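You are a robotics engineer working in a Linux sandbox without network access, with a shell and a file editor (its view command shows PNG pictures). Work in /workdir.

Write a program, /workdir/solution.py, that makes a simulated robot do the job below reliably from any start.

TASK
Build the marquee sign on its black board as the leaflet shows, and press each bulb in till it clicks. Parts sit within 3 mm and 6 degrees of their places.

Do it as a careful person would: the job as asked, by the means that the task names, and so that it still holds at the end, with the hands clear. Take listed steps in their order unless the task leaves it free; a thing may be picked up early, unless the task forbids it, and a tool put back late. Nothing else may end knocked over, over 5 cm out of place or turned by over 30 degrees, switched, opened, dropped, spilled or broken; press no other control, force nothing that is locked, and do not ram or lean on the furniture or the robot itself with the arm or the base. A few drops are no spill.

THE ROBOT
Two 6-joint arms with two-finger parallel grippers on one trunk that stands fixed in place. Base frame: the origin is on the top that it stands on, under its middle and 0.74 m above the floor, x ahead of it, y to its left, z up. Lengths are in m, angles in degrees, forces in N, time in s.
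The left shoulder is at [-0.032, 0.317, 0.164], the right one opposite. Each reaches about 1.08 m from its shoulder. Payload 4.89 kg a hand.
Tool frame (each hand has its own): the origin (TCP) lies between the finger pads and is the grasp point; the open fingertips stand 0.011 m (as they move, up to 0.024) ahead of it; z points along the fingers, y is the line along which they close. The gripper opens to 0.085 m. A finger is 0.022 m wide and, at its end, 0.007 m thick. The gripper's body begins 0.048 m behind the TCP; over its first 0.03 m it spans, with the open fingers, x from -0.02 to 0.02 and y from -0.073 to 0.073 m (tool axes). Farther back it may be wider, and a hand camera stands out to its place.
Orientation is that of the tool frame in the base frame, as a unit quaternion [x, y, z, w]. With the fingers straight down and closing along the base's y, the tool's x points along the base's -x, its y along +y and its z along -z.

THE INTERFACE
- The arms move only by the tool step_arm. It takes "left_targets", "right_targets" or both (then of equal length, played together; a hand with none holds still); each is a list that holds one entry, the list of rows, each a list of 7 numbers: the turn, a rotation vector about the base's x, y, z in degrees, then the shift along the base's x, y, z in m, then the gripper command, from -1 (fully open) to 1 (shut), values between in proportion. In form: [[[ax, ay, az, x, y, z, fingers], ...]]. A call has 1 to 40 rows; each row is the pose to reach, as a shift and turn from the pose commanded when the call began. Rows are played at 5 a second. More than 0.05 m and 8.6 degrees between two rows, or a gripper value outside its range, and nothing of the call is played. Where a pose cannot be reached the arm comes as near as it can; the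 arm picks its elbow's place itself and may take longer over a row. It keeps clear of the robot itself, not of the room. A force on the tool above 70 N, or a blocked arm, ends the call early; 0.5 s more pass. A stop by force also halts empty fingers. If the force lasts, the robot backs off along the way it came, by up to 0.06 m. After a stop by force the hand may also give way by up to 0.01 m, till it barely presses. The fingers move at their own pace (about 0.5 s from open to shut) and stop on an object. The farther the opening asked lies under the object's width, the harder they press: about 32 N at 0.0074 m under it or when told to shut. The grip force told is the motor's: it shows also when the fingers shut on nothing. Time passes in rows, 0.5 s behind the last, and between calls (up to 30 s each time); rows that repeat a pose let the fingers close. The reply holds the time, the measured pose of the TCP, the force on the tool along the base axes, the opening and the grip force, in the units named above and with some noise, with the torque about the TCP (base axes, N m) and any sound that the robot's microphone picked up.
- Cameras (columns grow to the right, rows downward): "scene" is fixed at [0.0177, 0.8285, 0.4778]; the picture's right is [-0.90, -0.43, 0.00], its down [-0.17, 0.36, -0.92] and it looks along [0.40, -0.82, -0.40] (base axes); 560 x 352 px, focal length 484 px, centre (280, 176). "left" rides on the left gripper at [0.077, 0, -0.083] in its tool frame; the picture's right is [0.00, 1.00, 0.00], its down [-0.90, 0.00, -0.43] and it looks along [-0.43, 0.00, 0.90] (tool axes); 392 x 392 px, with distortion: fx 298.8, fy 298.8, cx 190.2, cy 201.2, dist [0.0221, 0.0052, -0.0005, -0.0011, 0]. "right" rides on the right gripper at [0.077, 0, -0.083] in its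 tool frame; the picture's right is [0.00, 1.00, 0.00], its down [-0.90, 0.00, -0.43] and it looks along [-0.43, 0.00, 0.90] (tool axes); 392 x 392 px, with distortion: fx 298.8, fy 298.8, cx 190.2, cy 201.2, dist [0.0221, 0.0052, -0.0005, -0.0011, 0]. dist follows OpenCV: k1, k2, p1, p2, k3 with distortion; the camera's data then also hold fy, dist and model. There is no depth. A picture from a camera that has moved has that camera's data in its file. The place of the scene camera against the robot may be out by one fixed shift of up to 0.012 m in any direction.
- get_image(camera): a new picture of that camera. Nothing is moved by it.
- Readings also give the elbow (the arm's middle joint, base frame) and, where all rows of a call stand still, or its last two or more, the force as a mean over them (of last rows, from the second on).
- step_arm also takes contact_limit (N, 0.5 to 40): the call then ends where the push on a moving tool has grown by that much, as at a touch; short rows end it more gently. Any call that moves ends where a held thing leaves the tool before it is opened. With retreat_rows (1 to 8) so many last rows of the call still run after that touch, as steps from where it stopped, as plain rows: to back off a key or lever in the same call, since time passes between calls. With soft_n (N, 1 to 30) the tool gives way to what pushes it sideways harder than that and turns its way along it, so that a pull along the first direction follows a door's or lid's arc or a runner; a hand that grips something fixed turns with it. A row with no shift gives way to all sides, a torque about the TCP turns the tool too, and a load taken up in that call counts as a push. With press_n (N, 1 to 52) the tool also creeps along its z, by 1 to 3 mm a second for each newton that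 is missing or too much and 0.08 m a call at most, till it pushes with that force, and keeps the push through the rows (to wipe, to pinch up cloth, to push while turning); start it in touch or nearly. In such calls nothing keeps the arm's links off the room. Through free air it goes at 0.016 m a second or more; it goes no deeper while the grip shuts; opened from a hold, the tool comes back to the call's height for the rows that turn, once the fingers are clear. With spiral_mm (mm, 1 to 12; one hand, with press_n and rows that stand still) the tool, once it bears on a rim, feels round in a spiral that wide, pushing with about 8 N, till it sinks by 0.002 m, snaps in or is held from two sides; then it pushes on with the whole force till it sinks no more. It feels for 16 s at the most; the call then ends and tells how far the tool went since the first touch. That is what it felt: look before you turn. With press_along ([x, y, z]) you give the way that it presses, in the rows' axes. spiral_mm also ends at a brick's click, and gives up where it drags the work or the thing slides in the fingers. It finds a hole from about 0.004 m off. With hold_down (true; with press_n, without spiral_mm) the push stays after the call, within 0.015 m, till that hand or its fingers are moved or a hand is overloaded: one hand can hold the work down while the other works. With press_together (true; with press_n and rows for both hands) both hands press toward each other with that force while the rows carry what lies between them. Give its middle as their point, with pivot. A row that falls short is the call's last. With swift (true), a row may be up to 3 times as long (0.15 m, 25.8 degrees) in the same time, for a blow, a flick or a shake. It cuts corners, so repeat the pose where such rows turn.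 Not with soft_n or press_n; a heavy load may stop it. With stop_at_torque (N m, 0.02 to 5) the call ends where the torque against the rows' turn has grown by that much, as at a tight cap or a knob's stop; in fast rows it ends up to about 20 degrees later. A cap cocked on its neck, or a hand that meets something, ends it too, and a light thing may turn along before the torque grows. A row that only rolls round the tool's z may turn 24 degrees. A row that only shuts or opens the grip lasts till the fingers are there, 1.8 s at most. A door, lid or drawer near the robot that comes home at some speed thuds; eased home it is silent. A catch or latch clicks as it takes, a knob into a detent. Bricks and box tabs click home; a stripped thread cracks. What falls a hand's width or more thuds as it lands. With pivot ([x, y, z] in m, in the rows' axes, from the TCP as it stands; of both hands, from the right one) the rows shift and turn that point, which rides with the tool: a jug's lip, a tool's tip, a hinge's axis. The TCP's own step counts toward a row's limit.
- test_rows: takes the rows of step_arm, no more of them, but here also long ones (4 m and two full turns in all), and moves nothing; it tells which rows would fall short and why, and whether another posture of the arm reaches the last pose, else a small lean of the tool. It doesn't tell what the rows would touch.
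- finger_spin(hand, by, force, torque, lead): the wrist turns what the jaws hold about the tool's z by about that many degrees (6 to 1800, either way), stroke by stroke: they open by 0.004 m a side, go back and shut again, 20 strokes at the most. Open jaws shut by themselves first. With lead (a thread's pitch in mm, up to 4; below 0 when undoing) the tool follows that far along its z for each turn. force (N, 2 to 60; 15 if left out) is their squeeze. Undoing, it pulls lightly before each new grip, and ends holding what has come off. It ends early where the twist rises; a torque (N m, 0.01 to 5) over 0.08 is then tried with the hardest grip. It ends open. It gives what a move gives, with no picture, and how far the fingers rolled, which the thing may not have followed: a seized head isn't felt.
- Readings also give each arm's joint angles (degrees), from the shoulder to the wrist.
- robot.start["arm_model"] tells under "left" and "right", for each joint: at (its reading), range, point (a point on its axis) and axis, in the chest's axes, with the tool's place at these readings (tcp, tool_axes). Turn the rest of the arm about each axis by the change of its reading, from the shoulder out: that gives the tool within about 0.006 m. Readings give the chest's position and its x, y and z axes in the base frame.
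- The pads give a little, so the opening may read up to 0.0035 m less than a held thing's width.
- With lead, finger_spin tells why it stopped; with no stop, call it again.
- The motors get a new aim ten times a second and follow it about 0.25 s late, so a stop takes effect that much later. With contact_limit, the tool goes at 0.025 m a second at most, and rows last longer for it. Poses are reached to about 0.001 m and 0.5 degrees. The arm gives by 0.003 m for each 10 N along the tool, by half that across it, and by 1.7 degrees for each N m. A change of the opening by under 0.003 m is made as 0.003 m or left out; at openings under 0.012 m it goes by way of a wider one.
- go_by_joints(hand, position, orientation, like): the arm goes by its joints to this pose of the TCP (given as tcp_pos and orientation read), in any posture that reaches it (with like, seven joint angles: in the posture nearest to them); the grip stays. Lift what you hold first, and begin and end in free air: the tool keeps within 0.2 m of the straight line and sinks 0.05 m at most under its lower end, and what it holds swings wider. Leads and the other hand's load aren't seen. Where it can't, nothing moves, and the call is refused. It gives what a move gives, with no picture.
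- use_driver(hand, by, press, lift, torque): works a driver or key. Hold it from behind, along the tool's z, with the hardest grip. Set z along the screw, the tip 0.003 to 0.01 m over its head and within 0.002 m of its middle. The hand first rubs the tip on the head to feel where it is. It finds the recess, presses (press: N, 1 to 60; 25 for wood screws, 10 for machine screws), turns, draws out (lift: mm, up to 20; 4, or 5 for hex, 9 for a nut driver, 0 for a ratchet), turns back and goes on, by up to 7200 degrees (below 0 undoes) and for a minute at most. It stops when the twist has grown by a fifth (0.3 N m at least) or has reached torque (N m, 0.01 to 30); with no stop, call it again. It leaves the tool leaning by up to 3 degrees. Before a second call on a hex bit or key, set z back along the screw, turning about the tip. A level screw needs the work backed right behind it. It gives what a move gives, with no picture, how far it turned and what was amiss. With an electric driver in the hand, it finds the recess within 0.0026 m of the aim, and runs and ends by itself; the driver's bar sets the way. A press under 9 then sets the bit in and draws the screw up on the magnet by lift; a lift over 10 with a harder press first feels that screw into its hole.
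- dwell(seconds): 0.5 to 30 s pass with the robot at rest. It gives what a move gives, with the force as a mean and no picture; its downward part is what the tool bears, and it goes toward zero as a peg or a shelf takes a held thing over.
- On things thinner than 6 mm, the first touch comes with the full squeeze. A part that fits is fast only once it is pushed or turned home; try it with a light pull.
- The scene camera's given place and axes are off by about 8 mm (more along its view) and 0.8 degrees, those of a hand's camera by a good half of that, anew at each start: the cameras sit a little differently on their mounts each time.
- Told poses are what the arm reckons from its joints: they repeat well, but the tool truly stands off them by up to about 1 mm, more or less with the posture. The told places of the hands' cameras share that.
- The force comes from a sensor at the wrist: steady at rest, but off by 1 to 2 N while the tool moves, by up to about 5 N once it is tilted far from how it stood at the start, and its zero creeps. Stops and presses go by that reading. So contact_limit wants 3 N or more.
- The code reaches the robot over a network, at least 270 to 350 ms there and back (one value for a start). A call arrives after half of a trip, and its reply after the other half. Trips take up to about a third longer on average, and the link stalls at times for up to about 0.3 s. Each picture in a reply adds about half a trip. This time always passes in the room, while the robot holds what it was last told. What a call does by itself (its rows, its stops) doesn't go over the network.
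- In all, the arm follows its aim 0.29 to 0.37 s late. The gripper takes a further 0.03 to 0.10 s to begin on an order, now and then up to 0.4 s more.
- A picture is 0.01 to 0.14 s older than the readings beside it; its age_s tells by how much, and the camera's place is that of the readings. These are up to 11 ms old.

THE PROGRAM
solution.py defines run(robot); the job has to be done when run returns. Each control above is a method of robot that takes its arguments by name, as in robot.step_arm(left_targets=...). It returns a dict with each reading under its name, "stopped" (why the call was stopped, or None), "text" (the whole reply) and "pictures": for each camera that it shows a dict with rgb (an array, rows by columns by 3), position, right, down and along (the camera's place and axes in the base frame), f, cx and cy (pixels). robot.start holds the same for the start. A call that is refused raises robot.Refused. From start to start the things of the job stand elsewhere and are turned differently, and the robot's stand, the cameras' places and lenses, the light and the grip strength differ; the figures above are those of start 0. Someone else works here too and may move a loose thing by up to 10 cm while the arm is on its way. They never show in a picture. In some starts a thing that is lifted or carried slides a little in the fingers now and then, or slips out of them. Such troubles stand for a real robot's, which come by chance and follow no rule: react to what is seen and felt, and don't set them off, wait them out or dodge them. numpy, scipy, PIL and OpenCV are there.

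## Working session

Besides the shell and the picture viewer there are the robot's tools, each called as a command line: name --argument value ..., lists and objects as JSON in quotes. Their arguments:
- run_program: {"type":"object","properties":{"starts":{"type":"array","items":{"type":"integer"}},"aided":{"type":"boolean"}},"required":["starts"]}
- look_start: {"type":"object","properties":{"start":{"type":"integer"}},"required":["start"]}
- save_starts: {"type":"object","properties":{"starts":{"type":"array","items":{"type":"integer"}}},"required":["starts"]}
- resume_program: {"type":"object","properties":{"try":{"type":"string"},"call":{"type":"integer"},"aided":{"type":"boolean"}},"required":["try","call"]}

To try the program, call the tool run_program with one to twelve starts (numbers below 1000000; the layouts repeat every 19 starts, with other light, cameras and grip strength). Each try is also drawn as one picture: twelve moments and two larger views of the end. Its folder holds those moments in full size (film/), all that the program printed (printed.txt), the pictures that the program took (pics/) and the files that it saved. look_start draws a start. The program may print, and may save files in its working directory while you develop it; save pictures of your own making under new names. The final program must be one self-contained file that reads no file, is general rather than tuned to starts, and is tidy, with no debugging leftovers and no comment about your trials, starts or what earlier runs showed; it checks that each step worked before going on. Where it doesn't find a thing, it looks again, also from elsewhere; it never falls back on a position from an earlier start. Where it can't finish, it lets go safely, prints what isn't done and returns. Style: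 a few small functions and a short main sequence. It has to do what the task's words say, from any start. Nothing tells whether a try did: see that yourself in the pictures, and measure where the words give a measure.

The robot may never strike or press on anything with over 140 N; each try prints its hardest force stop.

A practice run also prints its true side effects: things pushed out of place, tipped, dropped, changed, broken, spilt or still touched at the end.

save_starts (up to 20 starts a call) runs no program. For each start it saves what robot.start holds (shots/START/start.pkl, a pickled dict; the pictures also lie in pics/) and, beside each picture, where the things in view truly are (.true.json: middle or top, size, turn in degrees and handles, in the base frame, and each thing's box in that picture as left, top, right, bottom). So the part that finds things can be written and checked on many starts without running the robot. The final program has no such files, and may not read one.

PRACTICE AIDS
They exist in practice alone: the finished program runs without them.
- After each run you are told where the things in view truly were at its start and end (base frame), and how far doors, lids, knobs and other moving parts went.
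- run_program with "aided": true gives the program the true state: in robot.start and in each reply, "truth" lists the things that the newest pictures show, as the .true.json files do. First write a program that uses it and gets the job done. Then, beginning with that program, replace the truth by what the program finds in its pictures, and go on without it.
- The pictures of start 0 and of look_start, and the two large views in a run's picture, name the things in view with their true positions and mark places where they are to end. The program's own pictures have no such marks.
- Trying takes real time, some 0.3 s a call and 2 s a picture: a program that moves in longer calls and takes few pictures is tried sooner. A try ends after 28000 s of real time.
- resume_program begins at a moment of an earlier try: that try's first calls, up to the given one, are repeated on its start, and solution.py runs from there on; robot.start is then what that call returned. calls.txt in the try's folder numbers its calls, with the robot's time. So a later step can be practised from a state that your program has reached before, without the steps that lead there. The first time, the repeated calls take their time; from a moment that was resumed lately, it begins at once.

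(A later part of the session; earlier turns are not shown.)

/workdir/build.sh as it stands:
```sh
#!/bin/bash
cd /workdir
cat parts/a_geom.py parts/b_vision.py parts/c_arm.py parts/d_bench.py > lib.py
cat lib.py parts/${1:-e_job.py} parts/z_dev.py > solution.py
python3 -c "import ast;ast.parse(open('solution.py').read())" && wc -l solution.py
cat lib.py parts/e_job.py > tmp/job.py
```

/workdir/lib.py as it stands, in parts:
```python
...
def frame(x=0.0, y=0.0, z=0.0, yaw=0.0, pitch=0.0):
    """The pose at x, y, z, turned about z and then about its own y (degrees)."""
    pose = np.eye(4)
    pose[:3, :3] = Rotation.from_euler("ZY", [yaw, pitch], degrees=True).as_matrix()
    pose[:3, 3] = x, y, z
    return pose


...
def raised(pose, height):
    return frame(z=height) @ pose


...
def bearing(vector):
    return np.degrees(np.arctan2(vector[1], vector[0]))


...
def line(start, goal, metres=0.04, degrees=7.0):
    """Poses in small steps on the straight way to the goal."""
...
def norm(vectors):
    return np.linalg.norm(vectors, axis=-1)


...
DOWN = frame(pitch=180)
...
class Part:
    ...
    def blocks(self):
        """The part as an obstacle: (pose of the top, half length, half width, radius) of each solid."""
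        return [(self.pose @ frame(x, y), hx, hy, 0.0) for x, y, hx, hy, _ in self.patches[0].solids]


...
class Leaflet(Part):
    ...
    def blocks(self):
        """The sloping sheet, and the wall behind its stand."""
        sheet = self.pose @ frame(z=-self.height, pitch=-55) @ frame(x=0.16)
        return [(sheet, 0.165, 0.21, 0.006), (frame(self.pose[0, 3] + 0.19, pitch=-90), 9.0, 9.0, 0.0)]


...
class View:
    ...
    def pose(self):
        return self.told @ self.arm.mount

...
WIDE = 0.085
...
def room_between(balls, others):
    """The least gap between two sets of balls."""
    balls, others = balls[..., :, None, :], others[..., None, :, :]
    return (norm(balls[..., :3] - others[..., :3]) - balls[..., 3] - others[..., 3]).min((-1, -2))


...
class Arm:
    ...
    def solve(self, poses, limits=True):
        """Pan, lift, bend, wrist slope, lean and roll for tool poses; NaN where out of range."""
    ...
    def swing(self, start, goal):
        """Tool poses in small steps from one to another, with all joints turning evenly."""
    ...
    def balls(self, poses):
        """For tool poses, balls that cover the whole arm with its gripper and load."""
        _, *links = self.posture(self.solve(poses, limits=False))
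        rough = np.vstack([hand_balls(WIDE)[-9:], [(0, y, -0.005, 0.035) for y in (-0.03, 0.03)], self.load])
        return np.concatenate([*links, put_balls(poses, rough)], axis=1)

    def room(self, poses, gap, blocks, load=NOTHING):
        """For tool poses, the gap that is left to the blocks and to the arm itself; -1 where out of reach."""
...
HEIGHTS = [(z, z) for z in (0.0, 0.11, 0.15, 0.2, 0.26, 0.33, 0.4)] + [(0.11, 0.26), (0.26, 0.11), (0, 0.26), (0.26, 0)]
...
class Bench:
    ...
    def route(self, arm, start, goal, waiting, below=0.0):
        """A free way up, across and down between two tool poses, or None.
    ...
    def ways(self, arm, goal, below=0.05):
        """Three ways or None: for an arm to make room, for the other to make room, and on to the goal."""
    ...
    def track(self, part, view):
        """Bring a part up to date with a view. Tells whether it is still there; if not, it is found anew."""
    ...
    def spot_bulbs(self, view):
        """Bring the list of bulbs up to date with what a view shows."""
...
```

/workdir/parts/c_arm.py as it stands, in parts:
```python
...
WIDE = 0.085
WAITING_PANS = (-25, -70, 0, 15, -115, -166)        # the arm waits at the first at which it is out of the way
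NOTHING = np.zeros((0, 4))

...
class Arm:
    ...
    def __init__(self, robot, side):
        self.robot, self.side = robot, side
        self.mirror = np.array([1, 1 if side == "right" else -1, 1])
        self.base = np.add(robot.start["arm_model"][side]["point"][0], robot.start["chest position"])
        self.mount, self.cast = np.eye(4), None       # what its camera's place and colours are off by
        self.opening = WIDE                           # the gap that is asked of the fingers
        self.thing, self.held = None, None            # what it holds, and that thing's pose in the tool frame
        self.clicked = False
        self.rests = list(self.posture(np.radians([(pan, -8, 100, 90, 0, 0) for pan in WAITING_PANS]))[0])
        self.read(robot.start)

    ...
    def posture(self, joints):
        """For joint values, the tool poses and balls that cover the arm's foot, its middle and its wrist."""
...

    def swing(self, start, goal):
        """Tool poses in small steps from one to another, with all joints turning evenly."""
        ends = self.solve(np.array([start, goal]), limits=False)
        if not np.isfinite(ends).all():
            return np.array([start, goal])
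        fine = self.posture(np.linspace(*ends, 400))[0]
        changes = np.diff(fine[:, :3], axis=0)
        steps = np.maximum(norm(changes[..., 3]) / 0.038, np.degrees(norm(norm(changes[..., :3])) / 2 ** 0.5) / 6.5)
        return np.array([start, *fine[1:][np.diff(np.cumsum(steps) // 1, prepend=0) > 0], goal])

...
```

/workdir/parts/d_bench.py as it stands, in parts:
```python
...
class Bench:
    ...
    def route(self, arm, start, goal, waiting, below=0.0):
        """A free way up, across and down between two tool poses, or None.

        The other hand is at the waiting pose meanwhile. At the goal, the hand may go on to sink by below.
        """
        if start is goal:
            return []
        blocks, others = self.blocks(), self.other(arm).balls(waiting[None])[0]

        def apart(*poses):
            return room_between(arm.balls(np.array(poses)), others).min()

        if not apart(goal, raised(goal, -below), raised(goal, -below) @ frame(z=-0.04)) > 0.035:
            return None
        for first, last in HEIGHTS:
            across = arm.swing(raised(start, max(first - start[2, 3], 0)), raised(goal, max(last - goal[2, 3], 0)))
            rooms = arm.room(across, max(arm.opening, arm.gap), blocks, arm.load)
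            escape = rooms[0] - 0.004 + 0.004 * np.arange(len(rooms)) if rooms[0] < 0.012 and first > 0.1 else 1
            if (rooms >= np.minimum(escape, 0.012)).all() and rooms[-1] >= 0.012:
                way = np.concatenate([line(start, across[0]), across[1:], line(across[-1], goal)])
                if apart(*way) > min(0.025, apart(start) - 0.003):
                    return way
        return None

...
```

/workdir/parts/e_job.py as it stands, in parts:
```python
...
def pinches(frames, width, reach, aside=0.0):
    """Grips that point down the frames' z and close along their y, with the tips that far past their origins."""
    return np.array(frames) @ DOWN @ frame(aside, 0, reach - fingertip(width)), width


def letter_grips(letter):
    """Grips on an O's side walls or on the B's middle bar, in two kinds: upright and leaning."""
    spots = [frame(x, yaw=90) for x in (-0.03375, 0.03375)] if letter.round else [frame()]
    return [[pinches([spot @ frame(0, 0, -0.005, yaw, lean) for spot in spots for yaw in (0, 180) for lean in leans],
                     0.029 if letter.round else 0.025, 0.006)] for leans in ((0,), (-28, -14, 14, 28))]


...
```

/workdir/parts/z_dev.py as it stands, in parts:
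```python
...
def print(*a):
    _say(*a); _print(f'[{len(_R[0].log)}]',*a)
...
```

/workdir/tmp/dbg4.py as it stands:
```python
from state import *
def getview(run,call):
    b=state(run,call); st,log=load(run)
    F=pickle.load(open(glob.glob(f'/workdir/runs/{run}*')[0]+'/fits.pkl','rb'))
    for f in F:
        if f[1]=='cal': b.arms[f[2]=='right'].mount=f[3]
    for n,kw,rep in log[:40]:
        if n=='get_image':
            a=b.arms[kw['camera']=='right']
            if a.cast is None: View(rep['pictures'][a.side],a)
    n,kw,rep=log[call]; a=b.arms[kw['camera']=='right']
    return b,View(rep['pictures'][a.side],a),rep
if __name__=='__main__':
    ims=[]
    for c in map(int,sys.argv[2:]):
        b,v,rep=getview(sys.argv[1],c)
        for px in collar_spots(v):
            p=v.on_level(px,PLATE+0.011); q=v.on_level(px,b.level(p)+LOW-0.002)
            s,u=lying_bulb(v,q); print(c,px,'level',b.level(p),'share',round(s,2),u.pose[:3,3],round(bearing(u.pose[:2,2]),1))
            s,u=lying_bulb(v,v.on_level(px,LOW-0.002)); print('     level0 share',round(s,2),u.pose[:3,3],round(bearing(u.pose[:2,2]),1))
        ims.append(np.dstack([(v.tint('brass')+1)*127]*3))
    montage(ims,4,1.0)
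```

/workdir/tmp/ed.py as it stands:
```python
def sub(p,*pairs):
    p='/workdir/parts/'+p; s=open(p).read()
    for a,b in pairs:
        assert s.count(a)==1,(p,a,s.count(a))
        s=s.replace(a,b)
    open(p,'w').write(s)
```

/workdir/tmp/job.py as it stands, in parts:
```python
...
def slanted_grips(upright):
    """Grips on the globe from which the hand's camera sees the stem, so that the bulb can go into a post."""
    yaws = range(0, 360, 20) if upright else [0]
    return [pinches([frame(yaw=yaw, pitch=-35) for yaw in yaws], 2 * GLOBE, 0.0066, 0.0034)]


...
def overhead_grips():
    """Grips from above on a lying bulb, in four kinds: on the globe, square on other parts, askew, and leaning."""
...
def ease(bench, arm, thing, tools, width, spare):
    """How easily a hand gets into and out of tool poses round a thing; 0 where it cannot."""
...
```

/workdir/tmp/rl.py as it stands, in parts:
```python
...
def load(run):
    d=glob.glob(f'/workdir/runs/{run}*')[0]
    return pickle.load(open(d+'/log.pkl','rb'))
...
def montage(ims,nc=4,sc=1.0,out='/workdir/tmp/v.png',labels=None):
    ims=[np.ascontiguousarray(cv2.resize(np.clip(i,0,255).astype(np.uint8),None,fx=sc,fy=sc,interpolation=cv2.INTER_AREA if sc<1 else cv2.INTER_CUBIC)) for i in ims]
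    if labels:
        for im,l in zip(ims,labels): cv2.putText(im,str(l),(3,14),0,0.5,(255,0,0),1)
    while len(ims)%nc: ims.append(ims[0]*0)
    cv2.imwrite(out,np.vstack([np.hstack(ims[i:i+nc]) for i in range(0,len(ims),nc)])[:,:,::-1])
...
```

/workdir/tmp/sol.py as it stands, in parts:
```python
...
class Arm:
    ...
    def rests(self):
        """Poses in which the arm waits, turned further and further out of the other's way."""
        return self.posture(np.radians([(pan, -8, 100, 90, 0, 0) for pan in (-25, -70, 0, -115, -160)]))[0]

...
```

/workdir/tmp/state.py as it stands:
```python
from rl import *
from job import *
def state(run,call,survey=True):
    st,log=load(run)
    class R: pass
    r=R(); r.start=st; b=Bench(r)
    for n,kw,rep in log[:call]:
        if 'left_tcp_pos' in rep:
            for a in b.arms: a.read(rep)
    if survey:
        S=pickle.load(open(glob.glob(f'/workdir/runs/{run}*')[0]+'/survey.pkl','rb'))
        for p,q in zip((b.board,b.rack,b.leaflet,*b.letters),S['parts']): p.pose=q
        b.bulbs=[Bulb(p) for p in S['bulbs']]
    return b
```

```bash
cd /workdir && grep -n -B10 -A14 "Trouble" runs/021_start121/trace.txt | cut -c1-170 | head -60; echo; grep -n -B8 -A14 "Trouble: the board\|Trouble: the purple" runs/021_start123/trace.txt | cut -c1-170
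```

```text
5-[26] find leaflet [0.521 0.    0.041] [0. 0. 0.]
6-[26] find rack [ 0.3509 -0.2855  0.018 ] [0.1 0.  0. ]
7-[26] find orange letter [0.4206 0.2951 0.031 ] [-92.4   5.   -0.4]
8-[26] find purple letter [0.2254 0.2982 0.0258] [-115.9    0.2    0.2]
9-[26] find green letter [0.3714 0.444  0.0254] [-68.1   0.4   0.4]
10-[26] survey bulbs 7 upright 6
11-[28]    track orange letter share 0.82 n 218 moved [ 0.   0.1 -2.6] [-4.2 -0.4 -0. ]
12-[28] take orange letter left ease 0.0058 w 0.0250 sp 0.012 at [0.4206 0.2952 0.0284] [-92.4   0.8   0.2] known 7
13-[30]    take orange letter share 0.75 n 170 moved [0.1 0.2 0.5] [-0.8  0.4  0.1]
14-[33]    stop: stopped in row 2 (left hand): the held thing left the tool; the commanded pose is now the measured one | heard None
15:[33] Trouble: the orange letter has slipped out of the fingers.
16-[33] recover 
17-[35]    track board share 0.97 n 633 moved [-0.2 -0.2  0.1] [ 0.   0.1 -0. ]
18-[37]    track rack share 1.00 n 206 moved [-0.4  0.4 -0.6] [ 0. -0.  0.]
19-[39]    track orange letter share 0.82 n 218 moved [ 1.6  5.5 -8.7] [ 1.   0.3 -1.6]
20-[39] take orange letter left ease 0.0056 w 0.0250 sp 0.012 at [0.4224 0.3007 0.0283] [-94.    0.9  -0.3] known 10
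21-[42]    take orange letter share 0.75 n 155 moved [-0.1  0.2  0.5] [-0.5 -0.2 -0. ]
22-[48]    look_past orange letter share 0.67 n 110 moved [0.2 0.2 0.1] [ 0.  -0.3 -0. ]
23-[48]    look_past board share 0.81 n 59 moved [ 0.1 -0.4 -0.3] [ 0.2 -0.   0. ]
24-[50]    look_past orange letter share 0.67 n 111 moved [ 0.5  0.2 -0.2] [ 0.1  0.1 -0.1]
25-[50]    look_past board share 0.82 n 51 moved [ 0.8 -0.1 -0.4] [ 0. -0.  0.]
26-[51] let_go [0.1678 0.0537 0.034 ] [-5.7 -0.   0.1] gap 0.0248
27-[55]    track orange letter share 0.58 n 218 moved [ 0.3 -0.9  1.5] [ 0.3  3.7 -0. ]
28-[55]    track board share 0.97 n 397 moved [ 0.1 -0.2 -0.2] [0.  0.1 0. ]
29-[57]    track purple letter share 0.99 n 191 moved [ 1.2 -0.2  1.8] [ 0.9 -0.3 -0.2]
--
181-[299]    look_past bulb share 0.85 n 55 moved [-0.6 -0.9 -1.7] [ 0.1 -0.   0. ]
182-[299]    look_past board share 0.86 n 132 moved [ 0.4 -0.1 -0.5] [-0.1 -0.1  0. ]
183-[301]    look_past bulb share 0.96 n 55 moved [ 1.5  2.8 -1.3] [-1.5  1.4 -0. ]
184-[301]    look_past board share 0.62 n 110 moved [ 0.3  0.5 -0.8] [ 0. -0. -0.]
185-[303]    press 12  from 9.7 to 4.7 lateral [0.2 0.8] gap 0.0252 clicked False
186-[304]    press 19  from 4.7 to 4.2 lateral [0.2 0.8] gap 0.0252 clicked False
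187-[305]    press 23  from 4.2 to 3.7 lateral [ 0.1 -0.1] gap 0.0252 clicked False
188-[306]    press 21  from 3.7 to 3.7 lateral [0.2 0.3] gap 0.0252 clicked False
189-[307]    press 21  from 3.7 to 3.3 lateral [-0.2 -0.2] gap 0.0252 clicked False
190-[307] let_go [0.3909 0.0809 0.0578] [69.4 -0.6 -0.1] gap 0.0252
191:[309] Trouble: the bulb did not click.
192-[309] recover 
193-[311]    track board share 0.97 n 286 moved [-0.7  0.   0. ] [ 0.  -0.   0.1]
194-[313]    track rack share 0.99 n 198 moved [-0.   0.3 -0.2] [ 0. -0. -0.]
195-[313] set_bulb 9
196-[313] push_on_globe 9
197-[316]    stop:  | heard snap
198-[316]    press 32  from 6.2 to -0.4 lateral [1.9 2. ] gap 0.0 clicked True
199-[317] set_bulb 10
200-[319]    track rack share 1.00 n 73 moved [-0.2 -0.3 -0. ] [0. 0. 0.]
201-[319] take bulb right ease 0.0055 w 0.0430 sp 0.012 at [ 0.4828 -0.2111  0.0121] [91.5 82.  -0. ] known 2
202-[321]    take bulb share 0.65 n 71 moved [-0.1  0.1 -0.1] [-0.1 -0.1  0.4]
203-[324] lay_down right
204-[326] let_go [ 0.4081 -0.2556  0.03  ] [59.9 82.  -0.6] gap 0.0428
205-[330]    track rack share 1.00 n 139 moved [-0.   0.1 -0.2] [ 0.  0. -0.]
--
210-[339]    look_past bulb share 0.68 n 55 moved [ 0.2 -0.1 -0.1] [ 0.  -0.6 -0. ]
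211-[339]    look_past board share 0.85 n 137 moved [-0. -0. -1.] [-0.  -0.2 -0.1]
212-[341]    press 12  from 9.8 to 3.7 lateral [ 0.6 -0.1] gap 0.0252 clicked False
213-[342]    stop:  | heard snap
214-[342]    press 19  from 3.7 to -0.2 lateral [ 0.2 -0.2] gap 0.0252 clicked True
215-[342] let_go [ 0.382  -0.0162  0.0543] [84.8 -0.5 -0.3] gap 0.0252
216-[344] set_bulb 11
217-[346]    track rack share 1.00 n 62 moved [0.5 0.8 0. ] [0. 0. 0.]

16-[39]    look_past orange letter share 0.83 n 111 moved [-0.2 -0.  -0.1] [ 0.  0. -0.]
17-[39]    look_past board share 1.00 n 44 moved [ 0.1 -0.  -0.2] [-0. -0.  0.]
18-[40] let_go [0.1631 0.106  0.0338] [12.3 -0.1  0.1] gap 0.0248
19-[44]    track orange letter share 0.61 n 218 moved [-0.7  0.3  2.1] [-1.7 -1.1 -0.1]
20-[44]    track board share 0.97 n 356 moved [ 0.  -0.1  0.1] [ 0. -0.  0.]
21-[46]    track purple letter share 0.99 n 191 moved [ 0.7 -0.1  2.4] [ 0.1 -0.2  0.1]
22-[46] take purple letter right ease 0.0046 w 0.0290 sp 0.012 at [0.2309 0.4039 0.0277] [141.8  -0.3  -0.6] known 6
23-[57]    take purple letter share 0.02 n 161 moved [0.9 0.2 0.3] [0.1 0.4 0.4]
24:[57] Trouble: the purple letter is no longer where it was.
25-[57] recover 
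26-[59]    track board share 0.97 n 633 moved [ 0.3  0.4 -0.1] [ 0.  -0.   0.3]
27-[61]    track rack share 1.00 n 192 moved [-0.1  2.9 -0.1] [0.  0.  0.2]
28-[63]    track purple letter share 0.07 n 191 moved [-1.9 -2.7 -0.2] [ 6.5  1.1 -2.1]
29-[65] find purple letter [0.2897 0.4415 0.0255] [137.9  -1.1  -1.1]
30-[67]    track purple letter share 0.97 n 191 moved [-0.4 -0.7  2.4] [-1.2 -0.5  0. ]
31-[67] take purple letter right ease 0.0048 w 0.0290 sp 0.012 at [0.2893 0.4408 0.0279] [137.9   0.1  -0.5] known 11
32-[70]    take purple letter share 0.87 n 156 moved [-0.3  0.   0.9] [-0.   0.1  0.1]
33-[77]    look_past purple letter share 0.65 n 108 moved [ 1.  -1.3  0.1] [-0.1  0.4  0.1]
34-[77]    look_past board share 0.93 n 138 moved [-0.2  0.3  0.2] [-0.  -0.1  0. ]
35-[79]    look_past purple letter share 0.72 n 109 moved [ 0.   0.3 -0.2] [ 0.1 -0.1  0. ]
36-[79]    look_past board share 0.91 n 91 moved [ 0.2 -0.   0.2] [0.  0.  0.1]
37-[80] let_go [0.2706 0.1306 0.0342] [-167.2   -0.1    0.1] gap 0.0289
38-[84]    track purple letter share 0.98 n 191 moved [ 0.   0.1 -0. ] [ 0.5 -1.3  0.2]
--
225-[374]    take bulb share 0.91 n 70 moved [ 0.1 -0.3 -0.1] [ 0.1  0.  -0.4]
226-[377] lay_down left
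227-[379] let_go [ 0.2941 -0.156   0.0295] [58.6 81.9 -1.1] gap 0.0429
228-[383]    track rack share 1.00 n 122 moved [-0.8 -0.1 -0.3] [ 0. -0.  0.]
229-[383] take bulb left ease 0.0046 w 0.0256 sp 0.012 at [ 0.2932 -0.1573  0.03  ] [58.5 82.  -0. ] known 1
230-[385]    take bulb share 0.92 n 73 moved [ 0.1 -0.2 -0.1] [ 0.1 -0.  -0.1]
231-[390]    look_past bulb share 0.87 n 55 moved [-0.4 -1.  -0.6] [ 0.9 -0.8  0. ]
232-[390]    look_past board share 0.29 n 114 moved [ 1.8 -0.5  0.9] [-0.1  0.  -0.8]
233:[390] Trouble: the board is no longer where it was.
234-[390] recover 
235-[391] lay_down left
236-[393] let_go [ 0.2933 -0.1559  0.0293] [61.1 82.1  0.6] gap 0.0252
237-[397]    track board share 0.96 n 260 moved [-6.4 -7.  -0.1] [ 0.  -0.  -0.8]
238-[399]    track rack share 1.00 n 206 moved [ 0.3 -0.1 -0.3] [-0. -0. -0.]
239-[399] set_bulb 11
240-[401]    track rack share 1.00 n 128 moved [-0.3  0.1 -0.3] [ 0. -0.  0.]
241-[401] take bulb left ease 0.0046 w 0.0256 sp 0.012 at [ 0.293  -0.1566  0.03  ] [60.6 82.  -0. ] known 1
242-[403]    take bulb share 0.92 n 73 moved [-0.   0.  -0.1] [ 0.1 -0.1  0.2]
243-[408]    look_past bulb share 0.91 n 55 moved [-0.4 -0.6 -0.5] [ 0.2 -0.  -0. ]
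244-[408]    look_past board share 0.85 n 112 moved [-0.5  0.2 -0.4] [-0.  -0.2 -0. ]
245-[410]    look_past bulb share 0.66 n 55 moved [ 0.6 -0.4  0.1] [-0.3  0.4 -0. ]
246-[410]    look_past board share 0.84 n 100 moved [ 0.2 -0.2 -0.1] [-0. -0. -0.]
247-[412]    press 12  from 9.4 to 5.0 lateral [ 0.1 -0.3] gap 0.0252 clicked False
```

```bash
cd /workdir/tmp && python3 -c "
from rl import *
st,log=load('021_start126')
montage([log[i][2]['pictures']['left']['rgb'] for i in (70,75,79)],3,1.2,labels=[70,75,79])
print(log[80][2]['text'][:900])
st,log=load('021_start121')
for i in (30,31,32): print(log[i][2]['text'][:330].replace('\n',' | '))
"; grep -h "look_past.*letter" ../runs/021_*/trace.txt | awk '{print}' | grep -v "moved \[ *-\?[01]\.[0-9]* \+-\?[01]\.[0-9]* \+-\?[01]\.[0-9]* *\]" | cut -c1-150; echo; grep -h "look_past bulb" ../runs/021_*/trace.txt | grep -v "moved \[ *-\?[012]\.[0-9]* \+-\?[012]\.[0-9]* \+-\?[012]\.[0-9]* *\]" | cut -c1-150
```

```text
time: 228.6
left_tcp_pos: [0.4182, 0.0958, 0.061]
left_orientation: [0.769, -0.639, 0.006, 0.011]
left_contact_force: [-1.4, 1.5, 6.1]
left_moment: [0.07, 0.11, 0.01]
left_finger_gap: 0.0
left_grip_force: 23.8
left_joint angles: [25.3, 11.5, 0.0, 123.7, 135.6, 88.6, 125.8]
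left_elbow: [0.1331, 0.3779, 0.5811]
right_tcp_pos: [0.5085, -0.4809, 0.3289]
right_orientation: [0.217, 0.976, 0.003, 0.001]
right_contact_force: [0.3, 0.2, 0.3]
right_moment: [-0.02, 0.07, -0.02]
right_finger_gap: 0.0852
right_grip_force: 0.0
right_joint angles: [-25.1, -8.1, 0.0, 100.1, 92.0, 89.7, 0.0]
right_elbow: [0.009, -0.3881, 0.5848]
left joints allow a turn about the tool's z of: [300.0, -50.0]
chest position: [-0.0001, 0.0001, 0.164]
chest axes: [[1.0, 0.0, 0.0001], [0.0, 1.0, 0.0], [-0.0001, 0.0, 1.0]]
stops so far: 1, the hardest at 70 N
stopped in row 12 (left hand): the force on the tool passed its limi
time: 103.8 | left_tcp_pos: [0.4215, 0.2958, 0.0417] | left_orientation: [0.72, 0.694, -0.002, 0.0] | left_contact_force: [-0.4, 0.0, 0.7] | left_moment: [-0.01, -0.05, 0.01] | left_finger_gap: 0.0369 | left_grip_force: 0.1 | left_joint angles: [-1.7, 1.6, 0.0, 139.4, 140.8, 89.8, -93.8] | left_elbow: [0.0722, 0.4129, 0.5889] | right_tcp_pos: [0.
time: 105.8 | left_tcp_pos: [0.4214, 0.2958, 0.0419] | left_orientation: [0.72, 0.694, -0.002, 0.0] | left_contact_force: [-0.1, 0.1, 0.5] | left_mean force: [-0.47, -0.06, 0.97] | left_moment: [-0.01, -0.02, 0.01] | left_finger_gap: 0.0248 | left_grip_force: 42.0 | left_joint angles: [-1.7, 1.6, 0.0, 139.4, 140.8, 89.8, -93.8] | left_elbow: [0.0
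time: 107.1 | left_tcp_pos: [0.4215, 0.2956, 0.072] | left_orientation: [0.72, 0.694, -0.002, 0.0] | left_contact_force: [-0.3, 0.3, -0.2] | left_moment: [-0.03, -0.04, 0.0] | left_finger_gap: 0.0 | left_grip_force: 33.7 | left_joint angles: [-1.7, -2.9, 0.0, 137.3, 134.2, 89.8, -93.8] | left_elbow: [0.0391, 0.412, 0.588] | right_tcp_pos: [0.5092
[68]    look_past purple letter share 0.82 n 115 moved [-0.1  0.1 -5.8] [ 0.  -0.2  0. ]
[76]    look_past green letter share 0.85 n 106 moved [ 0.1  0.3 -7.4] [ 0.8 -0.5  0.1]

[243]    look_past bulb share 0.79 n 56 moved [ 0.1 -5.7  2.8] [ 3.5  0.9 -0.3]
[245]    look_past bulb share 0.75 n 58 moved [-0.5  5.7 -2.8] [0.7 0.3 0.1]
[257]    look_past bulb share 0.76 n 55 moved [-4.6 -2.2  2. ] [ 0.2 -1.5  0. ]
```

View /workdir/tmp/v.png

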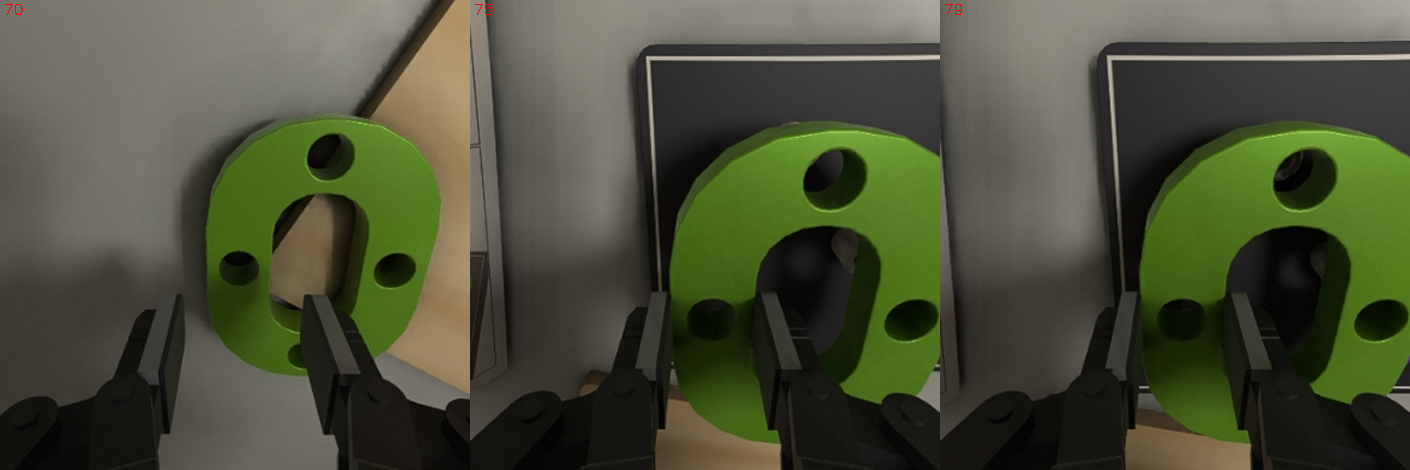

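```bash
cd /workdir/tmp && cat > t5.py <<'E'
from dbg4 import *
b,v,rep=getview('021_start128',337); b.bulbs=[]; b.board.filled=set(range(11)); b.mounted=list(b.letters)
for l in b.letters: l.pose=b.board.pose@l.homes[0]
b.track(b.rack,v); b.spot_bulbs(v); u=b.bulbs[0]; print(len(b.bulbs),u.pose[:3,3],bearing(u.pose[:2,2]), b.rack.pose[:3,3])
montage([rep['pictures'][v.arm.side]['rgb']],1,1.5)
for a in b.arms: print(a.side,a.pose[:3,3],np.degrees(a.joints).round())
for name,grips in zip('s0123',[slanted_grips(False)]+overhead_grips()):
  for arm in b.arms:
    n=0;ok=0;best=0;reach=0;tot=0
    for poses,width in grips:
        e=ease(b,arm,u,u.pose@poses,width,0.006); n+=(e>0).sum(); best=max(best,e.max())
        reach+=(arm.room(u.pose@poses,width,[])>0).sum(); tot+=len(poses)
        ok+=sum(bool(b.ways(arm,u.pose@p@frame(z=-0.045))) for p in poses[e>0])
    print(name,arm.side,tot,'reach',reach,'room',n,'ways',ok,best)
for arm in b.arms:
  for lean in (0,10,20,30):
    T=np.array([frame(*u.pose[:2,3],0.025,yaw,lean)@DOWN@frame(z=-0.024) for yaw in range(0,360,30)])
    print(arm.side,lean,(arm.room(T,0.0,b.blocks(but=u))*1e3).round(),[int(bool(b.ways(arm,raised(t,0.045)))) for t in T])
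E
python3 t5.py
```

```text
1 [ 0.2519 -0.4403  0.0121] 164.02152673295902 [ 0.3497 -0.333   0.018 ]
left [0.5089 0.4811 0.3288] [-25.  -8. 100.  90.   0.   0.]
right [ 0.2827 -0.4268  0.1246] [-20. -20. 138. 110. -16. -37.]
s left 1 reach 1 room 0 ways 0 0
s right 1 reach 0 room 0 ways 0 0
0 left 30 reach 30 room 0 ways 0 0
0 right 30 reach 0 room 0 ways 0 0
1 left 20 reach 20 room 8 ways 0 0.0025929060923722816
1 right 20 reach 0 room 0 ways 0 0
2 left 42 reach 38 room 7 ways 0 0.0025959245101729806
2 right 42 reach 0 room 0 ways 0 0
3 left 96 reach 52 room 0 ways 0 0
3 right 96 reach 38 room 0 ways 0 0
left 0 [   12.     9.     8.     9. -1000.     9.    12.     9.     8.     9.     8.     9.] [0, 0, 0, 0, 0, 0, 0, 0, 0, 0, 0, 0]
left 10 [   11.     7.     6.     8. -1000.     7.    11.     6. -1000. -1000. -1000. -1000.] [0, 0, 0, 0, 0, 0, 0, 0, 0, 0, 0, 0]
left 20 [-1000.     6.     5.     7. -1000.     6.    -6. -1000. -1000. -1000. -1000. -1000.] [0, 0, 0, 0, 0, 0, 0, 0, 0, 0, 0, 0]
left 30 [-1000.     6.     5.     7. -1000.     5.   -24. -1000. -1000. -1000. -1000. -1000.] [0, 0, 0, 0, 0, 0, 0, 0, 0, 0, 0, 0]
right 0 [-1000. -1000. -1000. -1000. -1000. -1000. -1000. -1000. -1000. -1000. -1000. -1000.] [1, 1, 1, 1, 0, 1, 1, 1, 1, 1, 1, 1]
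right 10 [   -2.    -5. -1000. -1000. -1000. -1000. -1000. -1000. -1000.   -51.   -43.   -25.] [1, 1, 1, 1, 0, 0, 0, 1, 1, 1, 1, 1]
right 20 [   10.     6.    -4. -1000. -1000. -1000. -1000. -1000. -1000.   -53.   -23.     4.] [1, 1, 1, 1, 1, 0, 0, 0, 1, 1, 1, 1]
right 30 [    9.     6.     5. -1000. -1000. -1000. -1000. -1000. -1000.   -44.    -0.    13.] [1, 1, 0, 1, 1, 0, 0, 0, 1, 1, 1, 1]
```

View /workdir/tmp/v.png

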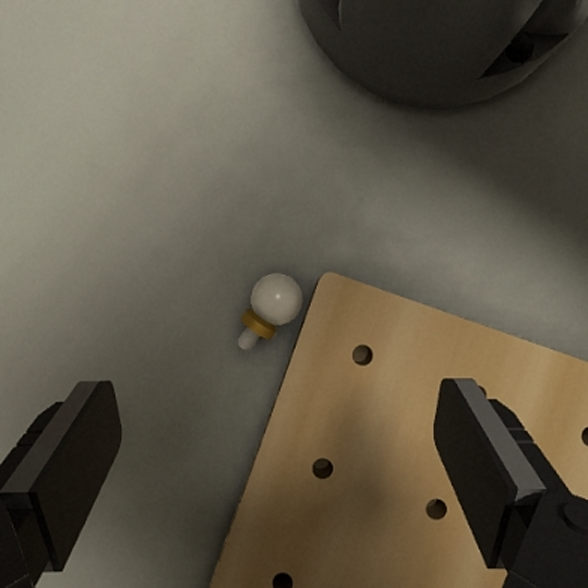

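```bash
cd /workdir/tmp && cat >> t5.py <<'E'
print('=====')
arm,o=b.arms
for poses,width in overhead_grips()[1]+overhead_grips()[2]:
    e=ease(b,arm,u,u.pose@poses,width,0.006)
    for p in poses[e>0][:2]:
        goal=u.pose@p@frame(z=-0.045); out=[]
        for rest in o.rests:
            others=o.balls(rest[None])[0]
            A=arm.balls(np.array([goal,raised(goal,-0.05),raised(goal,-0.05)@frame(z=-0.04)])); D=norm(A[:,:,None,:3]-others[None,None,:,:3])-A[:,:,None,3]-others[None,None,:,3]
            k,i,j=np.unravel_index(np.nanargmin(D),D.shape)
            out.append((round(float(D[k,i,j]),3),int(i),int(j),''.join('ny'[b.route(*leg) is not None] for leg in ((arm,arm.pose,goal,rest,0.05),(o,o.pose,rest,arm.pose)))))
        print(np.degrees(arm.solve(goal[None]))[0].round(),out)
rest=o.rests[-1]
for rest in o.rests:
  print('rest',rest[:3,3])
  for first,last in HEIGHTS[3:7]:
    across = o.swing(raised(o.pose, max(first - o.pose[2, 3], 0)), raised(rest, max(last - rest[2, 3], 0)))
    print(first,last,(o.room(across,WIDE,b.blocks())*1e3).round()[:30])
E
python3 t5.py | sed -n '/=====/,$p' | cut -c1-220
```

```text
=====
[  67.   68.   22.   90.    0. -129.] [(0.049, 41, 11, 'ny'), (-0.038, 41, 13, 'ny'), (0.038, 36, 58, 'ny'), (0.037, 34, 58, 'ny'), (-0.027, 55, 8, 'ny'), (0.085, 55, 6, 'ny')]
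[67. 68. 22. 90. -0. 51.] [(0.041, 57, 5, 'ny'), (-0.038, 41, 13, 'ny'), (0.038, 36, 58, 'ny'), (0.037, 34, 58, 'ny'), (-0.037, 57, 7, 'ny'), (0.045, 57, 5, 'ny')]
[ 68.  65.  30.  90.   0. -32.] [(0.027, 41, 11, 'ny'), (-0.056, 41, 13, 'ny'), (0.052, 36, 57, 'ny'), (0.043, 33, 57, 'ny'), (-0.041, 55, 8, 'ny'), (0.056, 49, 5, 'ny')]
[ 68.  65.  30.  90.  -0. 148.] [(0.027, 41, 11, 'ny'), (-0.056, 41, 13, 'ny'), (0.052, 36, 57, 'ny'), (0.043, 33, 57, 'ny'), (-0.039, 57, 8, 'ny'), (0.056, 53, 5, 'ny')]
[68. 66. 28. 90.  0. -8.] [(0.03, 41, 11, 'ny'), (-0.061, 57, 8, 'ny'), (0.051, 36, 57, 'ny'), (0.045, 33, 57, 'ny'), (-0.05, 49, 8, 'ny'), (0.05, 49, 6, 'ny')]
[ 68.  64.  31.  90.   0. -20.] [(0.026, 41, 11, 'ny'), (-0.056, 41, 13, 'ny'), (0.051, 36, 57, 'ny'), (0.042, 33, 57, 'ny'), (-0.037, 49, 8, 'ny'), (0.053, 49, 5, 'ny')]
[ 68.  64.  31.  90.  -0. 160.] [(0.026, 41, 11, 'ny'), (-0.056, 41, 13, 'ny'), (0.051, 36, 57, 'ny'), (0.042, 33, 57, 'ny'), (-0.037, 53, 8, 'ny'), (0.053, 53, 5, 'ny')]
[ 68.  65.  29.  90.   0. -20.] [(0.028, 41, 11, 'ny'), (-0.057, 41, 13, 'ny'), (0.052, 36, 57, 'ny'), (0.044, 33, 57, 'ny'), (-0.04, 49, 8, 'ny'), (0.053, 49, 6, 'ny')]
[ 68.  65.  29.  90.  -0. 160.] [(0.028, 41, 11, 'ny'), (-0.057, 41, 13, 'ny'), (0.052, 36, 57, 'ny'), (0.044, 33, 57, 'ny'), (-0.04, 53, 8, 'ny'), (0.053, 53, 6, 'ny')]
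rest [ 0.5087 -0.4814  0.3291]
0.2 0.2 [35. 42. 49. 56. 63. 71. 79. 87. 93.]
0.26 0.26 [35. 42. 49. 56. 63. 71. 79. 87. 93.]
0.33 0.33 [34. 42. 49. 56. 63. 71. 79. 87. 93.]
0.4 0.4 [28. 36. 43. 52. 61. 70. 79. 87. 93.]
rest [ 0.3339 -0.7807  0.3291]
0.2 0.2 [35. 39. 43. 46. 50. 54. 58. 62. 67. 71. 75. 80. 84. 88. 93. 93.]
0.26 0.26 [35. 39. 43. 46. 50. 54. 58. 62. 67. 71. 75. 80. 84. 88. 93. 93.]
0.33 0.33 [34. 38. 43. 46. 50. 54. 58. 62. 67. 71. 75. 80. 84. 88. 93. 93.]
0.4 0.4 [28. 32. 37. 41. 45. 50. 55. 60. 65. 70. 75. 80. 84. 88. 93. 93.]
rest [ 0.4926 -0.286   0.3291]
0.2 0.2 [35. 43. 50. 58. 66. 74. 82. 90. 93.]
0.26 0.26 [35. 44. 52. 60. 69. 77. 86. 93.]
0.33 0.33 [34. 44. 52. 61. 70. 79. 88. 93.]
0.4 0.4 [28. 38. 48. 58. 69. 79. 88. 93.]
rest [ 0.4432 -0.1786  0.3291]
0.2 0.2 [35. 42. 49. 56. 63. 69. 76. 83. 89. 93.]
0.26 0.26 [35. 43. 50. 57. 65. 72. 79. 86. 92. 93.]
0.33 0.33 [34. 43. 50. 58. 65. 73. 80. 87. 93. 93.]
0.4 0.4 [28. 37. 46. 55. 63. 72. 80. 87. 93. 93.]
rest [-0.0014 -0.8687  0.3291]
0.2 0.2 [35. 38. 40. 43. 45. 48. 51. 53. 56. 59. 62. 65. 67. 70. 73. 76. 79. 82. 85. 88. 91. 93.]
0.26 0.26 [35. 38. 40. 43. 45. 48. 51. 53. 56. 59. 62. 65. 67. 70. 73. 76. 79. 82. 85. 88. 91. 93.]
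0.33 0.33 [34. 37. 40. 43. 45. 48. 51. 53. 56. 59. 62. 65. 67. 70. 73. 76. 79. 82. 85. 88. 91. 93.]
0.4 0.4 [28. 31. 34. 37. 40. 43. 46. 49. 52. 56. 59. 62. 66. 69. 73. 76. 79. 82. 85. 88. 91. 93.]
rest [-0.3273 -0.6547  0.3291]
0.2 0.2 [35. 37. 39. 41. 43. 44. 46. 48. 50. 52. 54. 56. 58. 60. 62. 64. 67. 69. 71. 73. 75. 77. 79. 82. 84. 86. 88. 90. 92. 93.]
0.26 0.26 [35. 37. 39. 41. 43. 44. 46. 48. 50. 52. 54. 56. 58. 60. 62. 64. 67. 69. 71. 73. 75. 77. 79. 82. 84. 86. 88. 90. 92. 93.]
0.33 0.33 [34. 36. 38. 40. 43. 44. 46. 48. 50. 52. 54. 56. 58. 60. 62. 64. 67. 69. 71. 73. 75. 77. 79. 82. 84. 86. 88. 90. 92. 93.]
0.4 0.4 [28. 30. 32. 34. 37. 39. 41. 43. 45. 48. 50. 53. 55. 57. 60. 62. 65. 67. 70. 72. 75. 77. 79. 82. 84. 86. 88. 90. 92. 93.]
```

```bash
cd /workdir/tmp && cat >> t5.py <<'E'
print('#####')
poses,width=overhead_grips()[1][-1]
for poses,width in overhead_grips()[1]+overhead_grips()[2][:2]:
  e=ease(b,arm,u,u.pose@poses,width,0.006)
  for p in poses[e>0][:1]:
    goal=u.pose@p@frame(z=-0.045); rest=o.rests[-1]; others=o.balls(rest[None])[0]; print(goal[:3,3],np.degrees(arm.solve(goal[None]))[0].round())
    for first,last in HEIGHTS:
        across = arm.swing(raised(arm.pose, max(first - arm.pose[2, 3], 0)), raised(goal, max(last - goal[2, 3], 0)))
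        way = np.concatenate([line(arm.pose, across[0]), across[1:], line(across[-1], goal)])
        r=arm.room(across,WIDE,b.blocks())
        print(first,last,r.min().round(3),r.argmin(),len(r),across[r.argmin(),:3,3],room_between(arm.balls(way),others).min().round(3))
E
python3 t5.py | sed -n '/#####/,$p' | cut -c1-220 | head -40
```

```text
#####
[ 0.2826 -0.4491  0.073 ] [  67.   68.   22.   90.    0. -129.]
0.0 0.0 -0.026 12 37 [0.6672 0.2044 0.3131] 0.085
0.11 0.11 -1.0 34 37 [ 0.3184 -0.4331  0.1232] 0.085
0.15 0.15 -1.0 1 2 [ 0.2826 -0.4491  0.15  ] nan
0.2 0.2 -1.0 1 2 [ 0.2826 -0.4491  0.2   ] nan
0.26 0.26 -1.0 1 2 [ 0.2826 -0.4491  0.26  ] nan
0.33 0.33 -1.0 1 2 [ 0.2826 -0.4491  0.33  ] nan
0.4 0.4 -1.0 1 2 [ 0.2826 -0.4491  0.4   ] nan
0.11 0.26 -1.0 1 2 [ 0.2826 -0.4491  0.26  ] nan
0.26 0.11 -1.0 34 37 [ 0.3184 -0.4331  0.1232] 0.085
0 0.26 -1.0 1 2 [ 0.2826 -0.4491  0.26  ] nan
0.26 0 -0.026 12 37 [0.6672 0.2044 0.3131] 0.085
[ 0.2603 -0.4418  0.0709] [ 68.  65.  30.  90.   0. -32.]
0.0 0.0 -0.026 10 32 [0.6611 0.1453 0.2958] 0.056
0.11 0.11 -0.025 10 32 [0.6604 0.1454 0.311 ] 0.055
0.15 0.15 -1.0 30 32 [ 0.2767 -0.4349  0.1554] 0.055
0.2 0.2 -1.0 1 2 [ 0.2603 -0.4418  0.2   ] nan
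0.26 0.26 -1.0 1 2 [ 0.2603 -0.4418  0.26  ] nan
0.33 0.33 -1.0 1 2 [ 0.2603 -0.4418  0.33  ] nan
0.4 0.4 -1.0 1 2 [ 0.2603 -0.4418  0.4   ] nan
0.11 0.26 -1.0 1 2 [ 0.2603 -0.4418  0.26  ] nan
0.26 0.11 -0.025 10 32 [0.6604 0.1454 0.311 ] 0.055
0 0.26 -1.0 1 2 [ 0.2603 -0.4418  0.26  ] nan
0.26 0 -0.026 10 32 [0.6611 0.1453 0.2958] 0.056
```

```bash
cd /workdir/tmp && cat > e1.py <<'E'
from ed import sub
sub('c_arm.py',
('''WAITING_PANS = (-25, -70, 0, 15, -115, -166)        # the arm waits at the first at which it is out of the way
''','''DRAWN_IN = (-8, 100, 90, 0)                         # lift, bend, wrist slope and lean of an arm that waits
WAITING_PANS = (-25, -70, 0, 15, -115, -166)        # it waits at the first at which it is out of the way
'''),
('''[(pan, -8, 100, 90, 0, 0) for pan in WAITING_PANS]''','''[(pan, *DRAWN_IN, 0) for pan in WAITING_PANS]'''),
('''    def swing(self, start, goal):
        """Tool poses in small steps from one to another, with all joints turning evenly."""
        ends = self.solve(np.array([start, goal]), limits=False)
        if not np.isfinite(ends).all():
            return np.array([start, goal])
        fine = self.posture(np.linspace(*ends, 400))[0]
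''','''    def swing(self, start, goal, draw_in):
        """Tool poses in small steps from one to another, with all joints turning evenly or the arm drawn in first."""
        ends = self.solve(np.array([start, goal]), limits=False)
        if not np.isfinite(ends).all():
            return np.array([start, goal])
        stops = [ends[0], *((end[0], *np.radians(DRAWN_IN), end[5]) for end in ends if draw_in), ends[1]]
        fine = self.posture(np.vstack([np.linspace(*leg, 400) for leg in zip(stops, stops[1:])]))[0]
'''))
sub('d_bench.py',
('''        for first, last in HEIGHTS:
            across = arm.swing(raised(start, max(first - start[2, 3], 0)), raised(goal, max(last - goal[2, 3], 0)))
''','''        for draw_in, (first, last) in itertools.product((False, True), HEIGHTS):
            across = arm.swing(raised(start, max(first - start[2, 3], 0)), raised(goal, max(last - goal[2, 3], 0)),
                               draw_in)
'''))
sub('e_job.py',
('''    return [[pinches([spot @ frame(0, 0, -0.005, yaw, lean) for spot in spots for yaw in (0, 180) for lean in leans],
                     0.029 if letter.round else 0.025, 0.006)] for leans in ((0,), (-28, -14, 14, 28))]
''','''    kinds = (((0,), 0.008), ((-28, -14, 14, 28), 0.005))
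    return [[pinches([spot @ frame(0, 0, -depth, yaw, lean) for spot in spots for yaw in (0, 180) for lean in leans],
                     0.029 if letter.round else 0.025, 0.006)] for leans, depth in kinds]
'''))
E
python3 e1.py && cd .. && ./build.sh && cd tmp && sed -i '/^print(.=====.)/,$d' t5.py && time python3 t5.py | cut -c1-200; cat bmap.py
```

```text
1410 solution.py
1 [ 0.2519 -0.4403  0.0121] 164.02152673295902 [ 0.3497 -0.333   0.018 ]
left [0.5089 0.4811 0.3288] [-25.  -8. 100.  90.   0.   0.]
right [ 0.2827 -0.4268  0.1246] [-20. -20. 138. 110. -16. -37.]
s left 1 reach 1 room 0 ways 0 0
s right 1 reach 0 room 0 ways 0 0
0 left 30 reach 30 room 0 ways 0 0
0 right 30 reach 0 room 0 ways 0 0
1 left 20 reach 20 room 8 ways 8 0.0025929060923722816
1 right 20 reach 0 room 0 ways 0 0
2 left 42 reach 38 room 7 ways 7 0.0025959245101729806
2 right 42 reach 0 room 0 ways 0 0
3 left 96 reach 52 room 0 ways 0 0
3 right 96 reach 38 room 0 ways 0 0
left 0 [   12.     9.     8.     9. -1000.     9.    12.     9.     8.     9.     8.     9.] [0, 0, 0, 1, 0, 1, 1, 1, 1, 1, 1, 0]
left 10 [   11.     7.     6.     8. -1000.     7.    11.     6. -1000. -1000. -1000. -1000.] [0, 0, 1, 1, 0, 1, 0, 0, 0, 0, 0, 0]
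left 20 [-1000.     6.     5.     7. -1000.     6.    -6. -1000. -1000. -1000. -1000. -1000.] [0, 1, 1, 1, 0, 0, 0, 0, 0, 0, 0, 0]
left 30 [-1000.     6.     5.     7. -1000.     5.   -24. -1000. -1000. -1000. -1000. -1000.] [0, 1, 1, 1, 0, 0, 0, 0, 0, 0, 0, 0]
right 0 [-1000. -1000. -1000. -1000. -1000. -1000. -1000. -1000. -1000. -1000. -1000. -1000.] [1, 1, 1, 1, 0, 1, 1, 1, 1, 1, 1, 1]
right 10 [   -2.    -5. -1000. -1000. -1000. -1000. -1000. -1000. -1000.   -51.   -43.   -25.] [1, 1, 1, 1, 0, 0, 0, 1, 1, 1, 1, 1]
right 20 [   10.     6.    -4. -1000. -1000. -1000. -1000. -1000. -1000.   -53.   -23.     4.] [1, 1, 1, 1, 1, 0, 0, 0, 1, 1, 1, 1]
right 30 [    9.     6.     5. -1000. -1000. -1000. -1000. -1000. -1000.   -44.    -0.    13.] [1, 1, 0, 1, 1, 0, 0, 0, 1, 1, 1, 1]
from state import *
from multiprocessing import Pool
b=state('019_start109',462); b.mounted=list(b.letters)
for l in b.letters: l.pose=b.board.pose@l.homes[0]
b.rack.pose=frame(0.5,-0.2,0.018)
b.arms[1].pose=b.arms[1].rests[0]; b.arms[1].joints=b.arms[1].solve(b.arms[1].pose[None])[0]
def row(x):
    s=f'{x:.2f} '
    for y in np.arange(-0.52,-0.29,0.04):
        for yaw in range(0,360,60):
            u=Bulb(frame(x,y,LOW,yaw,LYING)); b.bulbs=[u]
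            p=plan_bulb(b,[u]); s+='#' if p is None else (p.arm.side[0].upper() if slanted(p) else p.arm.side[0])
        s+='|'
    return s
if __name__=='__main__':
    print('     '+' '.join(f'{y:6.2f}' for y in np.arange(-0.52,-0.29,0.04)))
    for s in Pool(2).map(row,np.arange(0.16,0.29,0.025)): print(s)
real	0m57.402s
user	0m57.244s
sys	0m0.297s
```

```bash
cd /workdir/tmp && cat mktest.py; tail -32 ../parts/e_test.py | cut -c1-200; nproc; sed -n '334,340p' ../runs/021_start128/calls.txt | cut -c1-150
```

```text
import sys; sys.path.insert(0,'/workdir/tmp')
from state import *
run,body=sys.argv[1],sys.argv[2]
st,log=load(run); d=glob.glob(f'/workdir/runs/{run}*')[0]
F=pickle.load(open(d+'/fits.pkl','rb')); S=pickle.load(open(d+'/survey.pkl','rb'))
mounts={f[2]:f[3].tolist() for f in F if f[1]=='cal'}
model={s:{'point':[list(map(float,st['arm_model'][s]['point'][0]))]} for s in('left','right')}
pre=f'''

def restore(robot):
    robot.start=dict(robot.start); robot.start.update(robot.dwell(seconds=0.5)); robot.start["arm_model"]={model}; robot.start["chest position"]={list(map(float,st['chest position']))}
    b=Bench(robot)
    for a in b.arms: a.mount=np.array({mounts}[a.side]); a.opening=a.gap if a.gap>0.003 else 0.0
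    for p,q in zip((b.board,b.rack,b.leaflet),{[p.tolist() for p in S['parts'][:3]]}): p.pose=np.array(q)
    for l in b.letters: l.pose=b.board.pose@l.homes[0]; b.mounted.append(l)
    return b
'''
job=open('/workdir/parts/e_job.py').read()
open('/workdir/parts/e_test.py','w').write(job+pre+open(body).read())
    except GiveUp as trouble:
        letters, bulbs = len(bench.letters) - len(bench.mounted), len(POSTS) - len(bench.board.filled)
        print(f"Not done, as {trouble}: {letters} letters and {bulbs} bulbs are left.")
    withdraw(bench)


def restore(robot):
    robot.start=dict(robot.start); robot.start.update(robot.dwell(seconds=0.5)); robot.start["arm_model"]={'left': {'point': [[0.06, 0.42, 0.0]]}, 'right': {'point': [[0.06, -0.42, 0.0]]}}; robot.star
    b=Bench(robot)
    for a in b.arms: a.mount=np.array({'right': [[0.9999241575834414, -0.009572044083942724, 0.007749519539946123, 0.0038434045160695776], [0.009568468584265877, 0.9999540969850718, 0.0004983289292527
    for p,q in zip((b.board,b.rack,b.leaflet),[[[-0.5384105340015005, 0.8426826786378243, 0.0, 0.2795473745885155], [-0.8426826786378243, -0.5384105340015004, 0.0, -0.029509122442052182], [0.0, 0.0, 0
    for l in b.letters: l.pose=b.board.pose@l.homes[0]; b.mounted.append(l)
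    return b
def run(robot):
    b=restore(robot); b.board.filled={0,1,2,3}
    v=b.look_at(np.array([0.266,-0.031,0.03]),0.22); b.spot_bulbs(v); arm=v.arm
    print([(u.pose[:3,3],bearing(u.pose[:2,2])) for u in b.bulbs])
    u=min(b.bulbs,key=lambda u:norm(u.pose[:2,3]-(0.266,-0.031)))
    for lift in (0.0005,0.0015,0.0025):
        yaw=bearing(u.pose[:2,2])
        tools=np.array([frame(*u.pose[:2,3],BOARD+PLATE+fingertip(0.022),yaw+k)@DOWN for k in (0,180)])
        goal=tools[np.nanargmin(b.effort(arm,tools))]
        b.travel(arm,raised(goal,0.045),0.034)
        print(arm.touch(raised(goal,0.012),raised(goal,-0.004),4),arm.above(goal))
        arm.go(raised(goal,lift)); arm.set_fingers(0.0); print('gap',arm.gap,arm.above(goal))
        arm.go(raised(goal,0.04)); print('lifted gap',arm.gap); b.look(arm)
        for _ in range(3): arm.read(robot.dwell(seconds=4)); print('later',arm.gap)
        b.look(arm)
        if arm.gap>0.01:
            arm.touch(raised(goal,0.012),raised(goal,0),4); arm.set_fingers(0.034)
        arm.go(raised(goal,0.045))
        v=b.look_at(u.pose[:3,3],0.22,[arm]); b.spot_bulbs(v); u=min(b.bulbs,key=lambda w:norm(u.pose[:2,3]-w.pose[:2,3])); print(u.pose[:3,3])
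2
334 973.0 s step_arm
335 975.8 s step_arm
336 977.1 s step_arm
337 994.5 s step_arm
338 994.8 s get_image
339 1013.1 s step_arm
340 1013.5 s get_image
```

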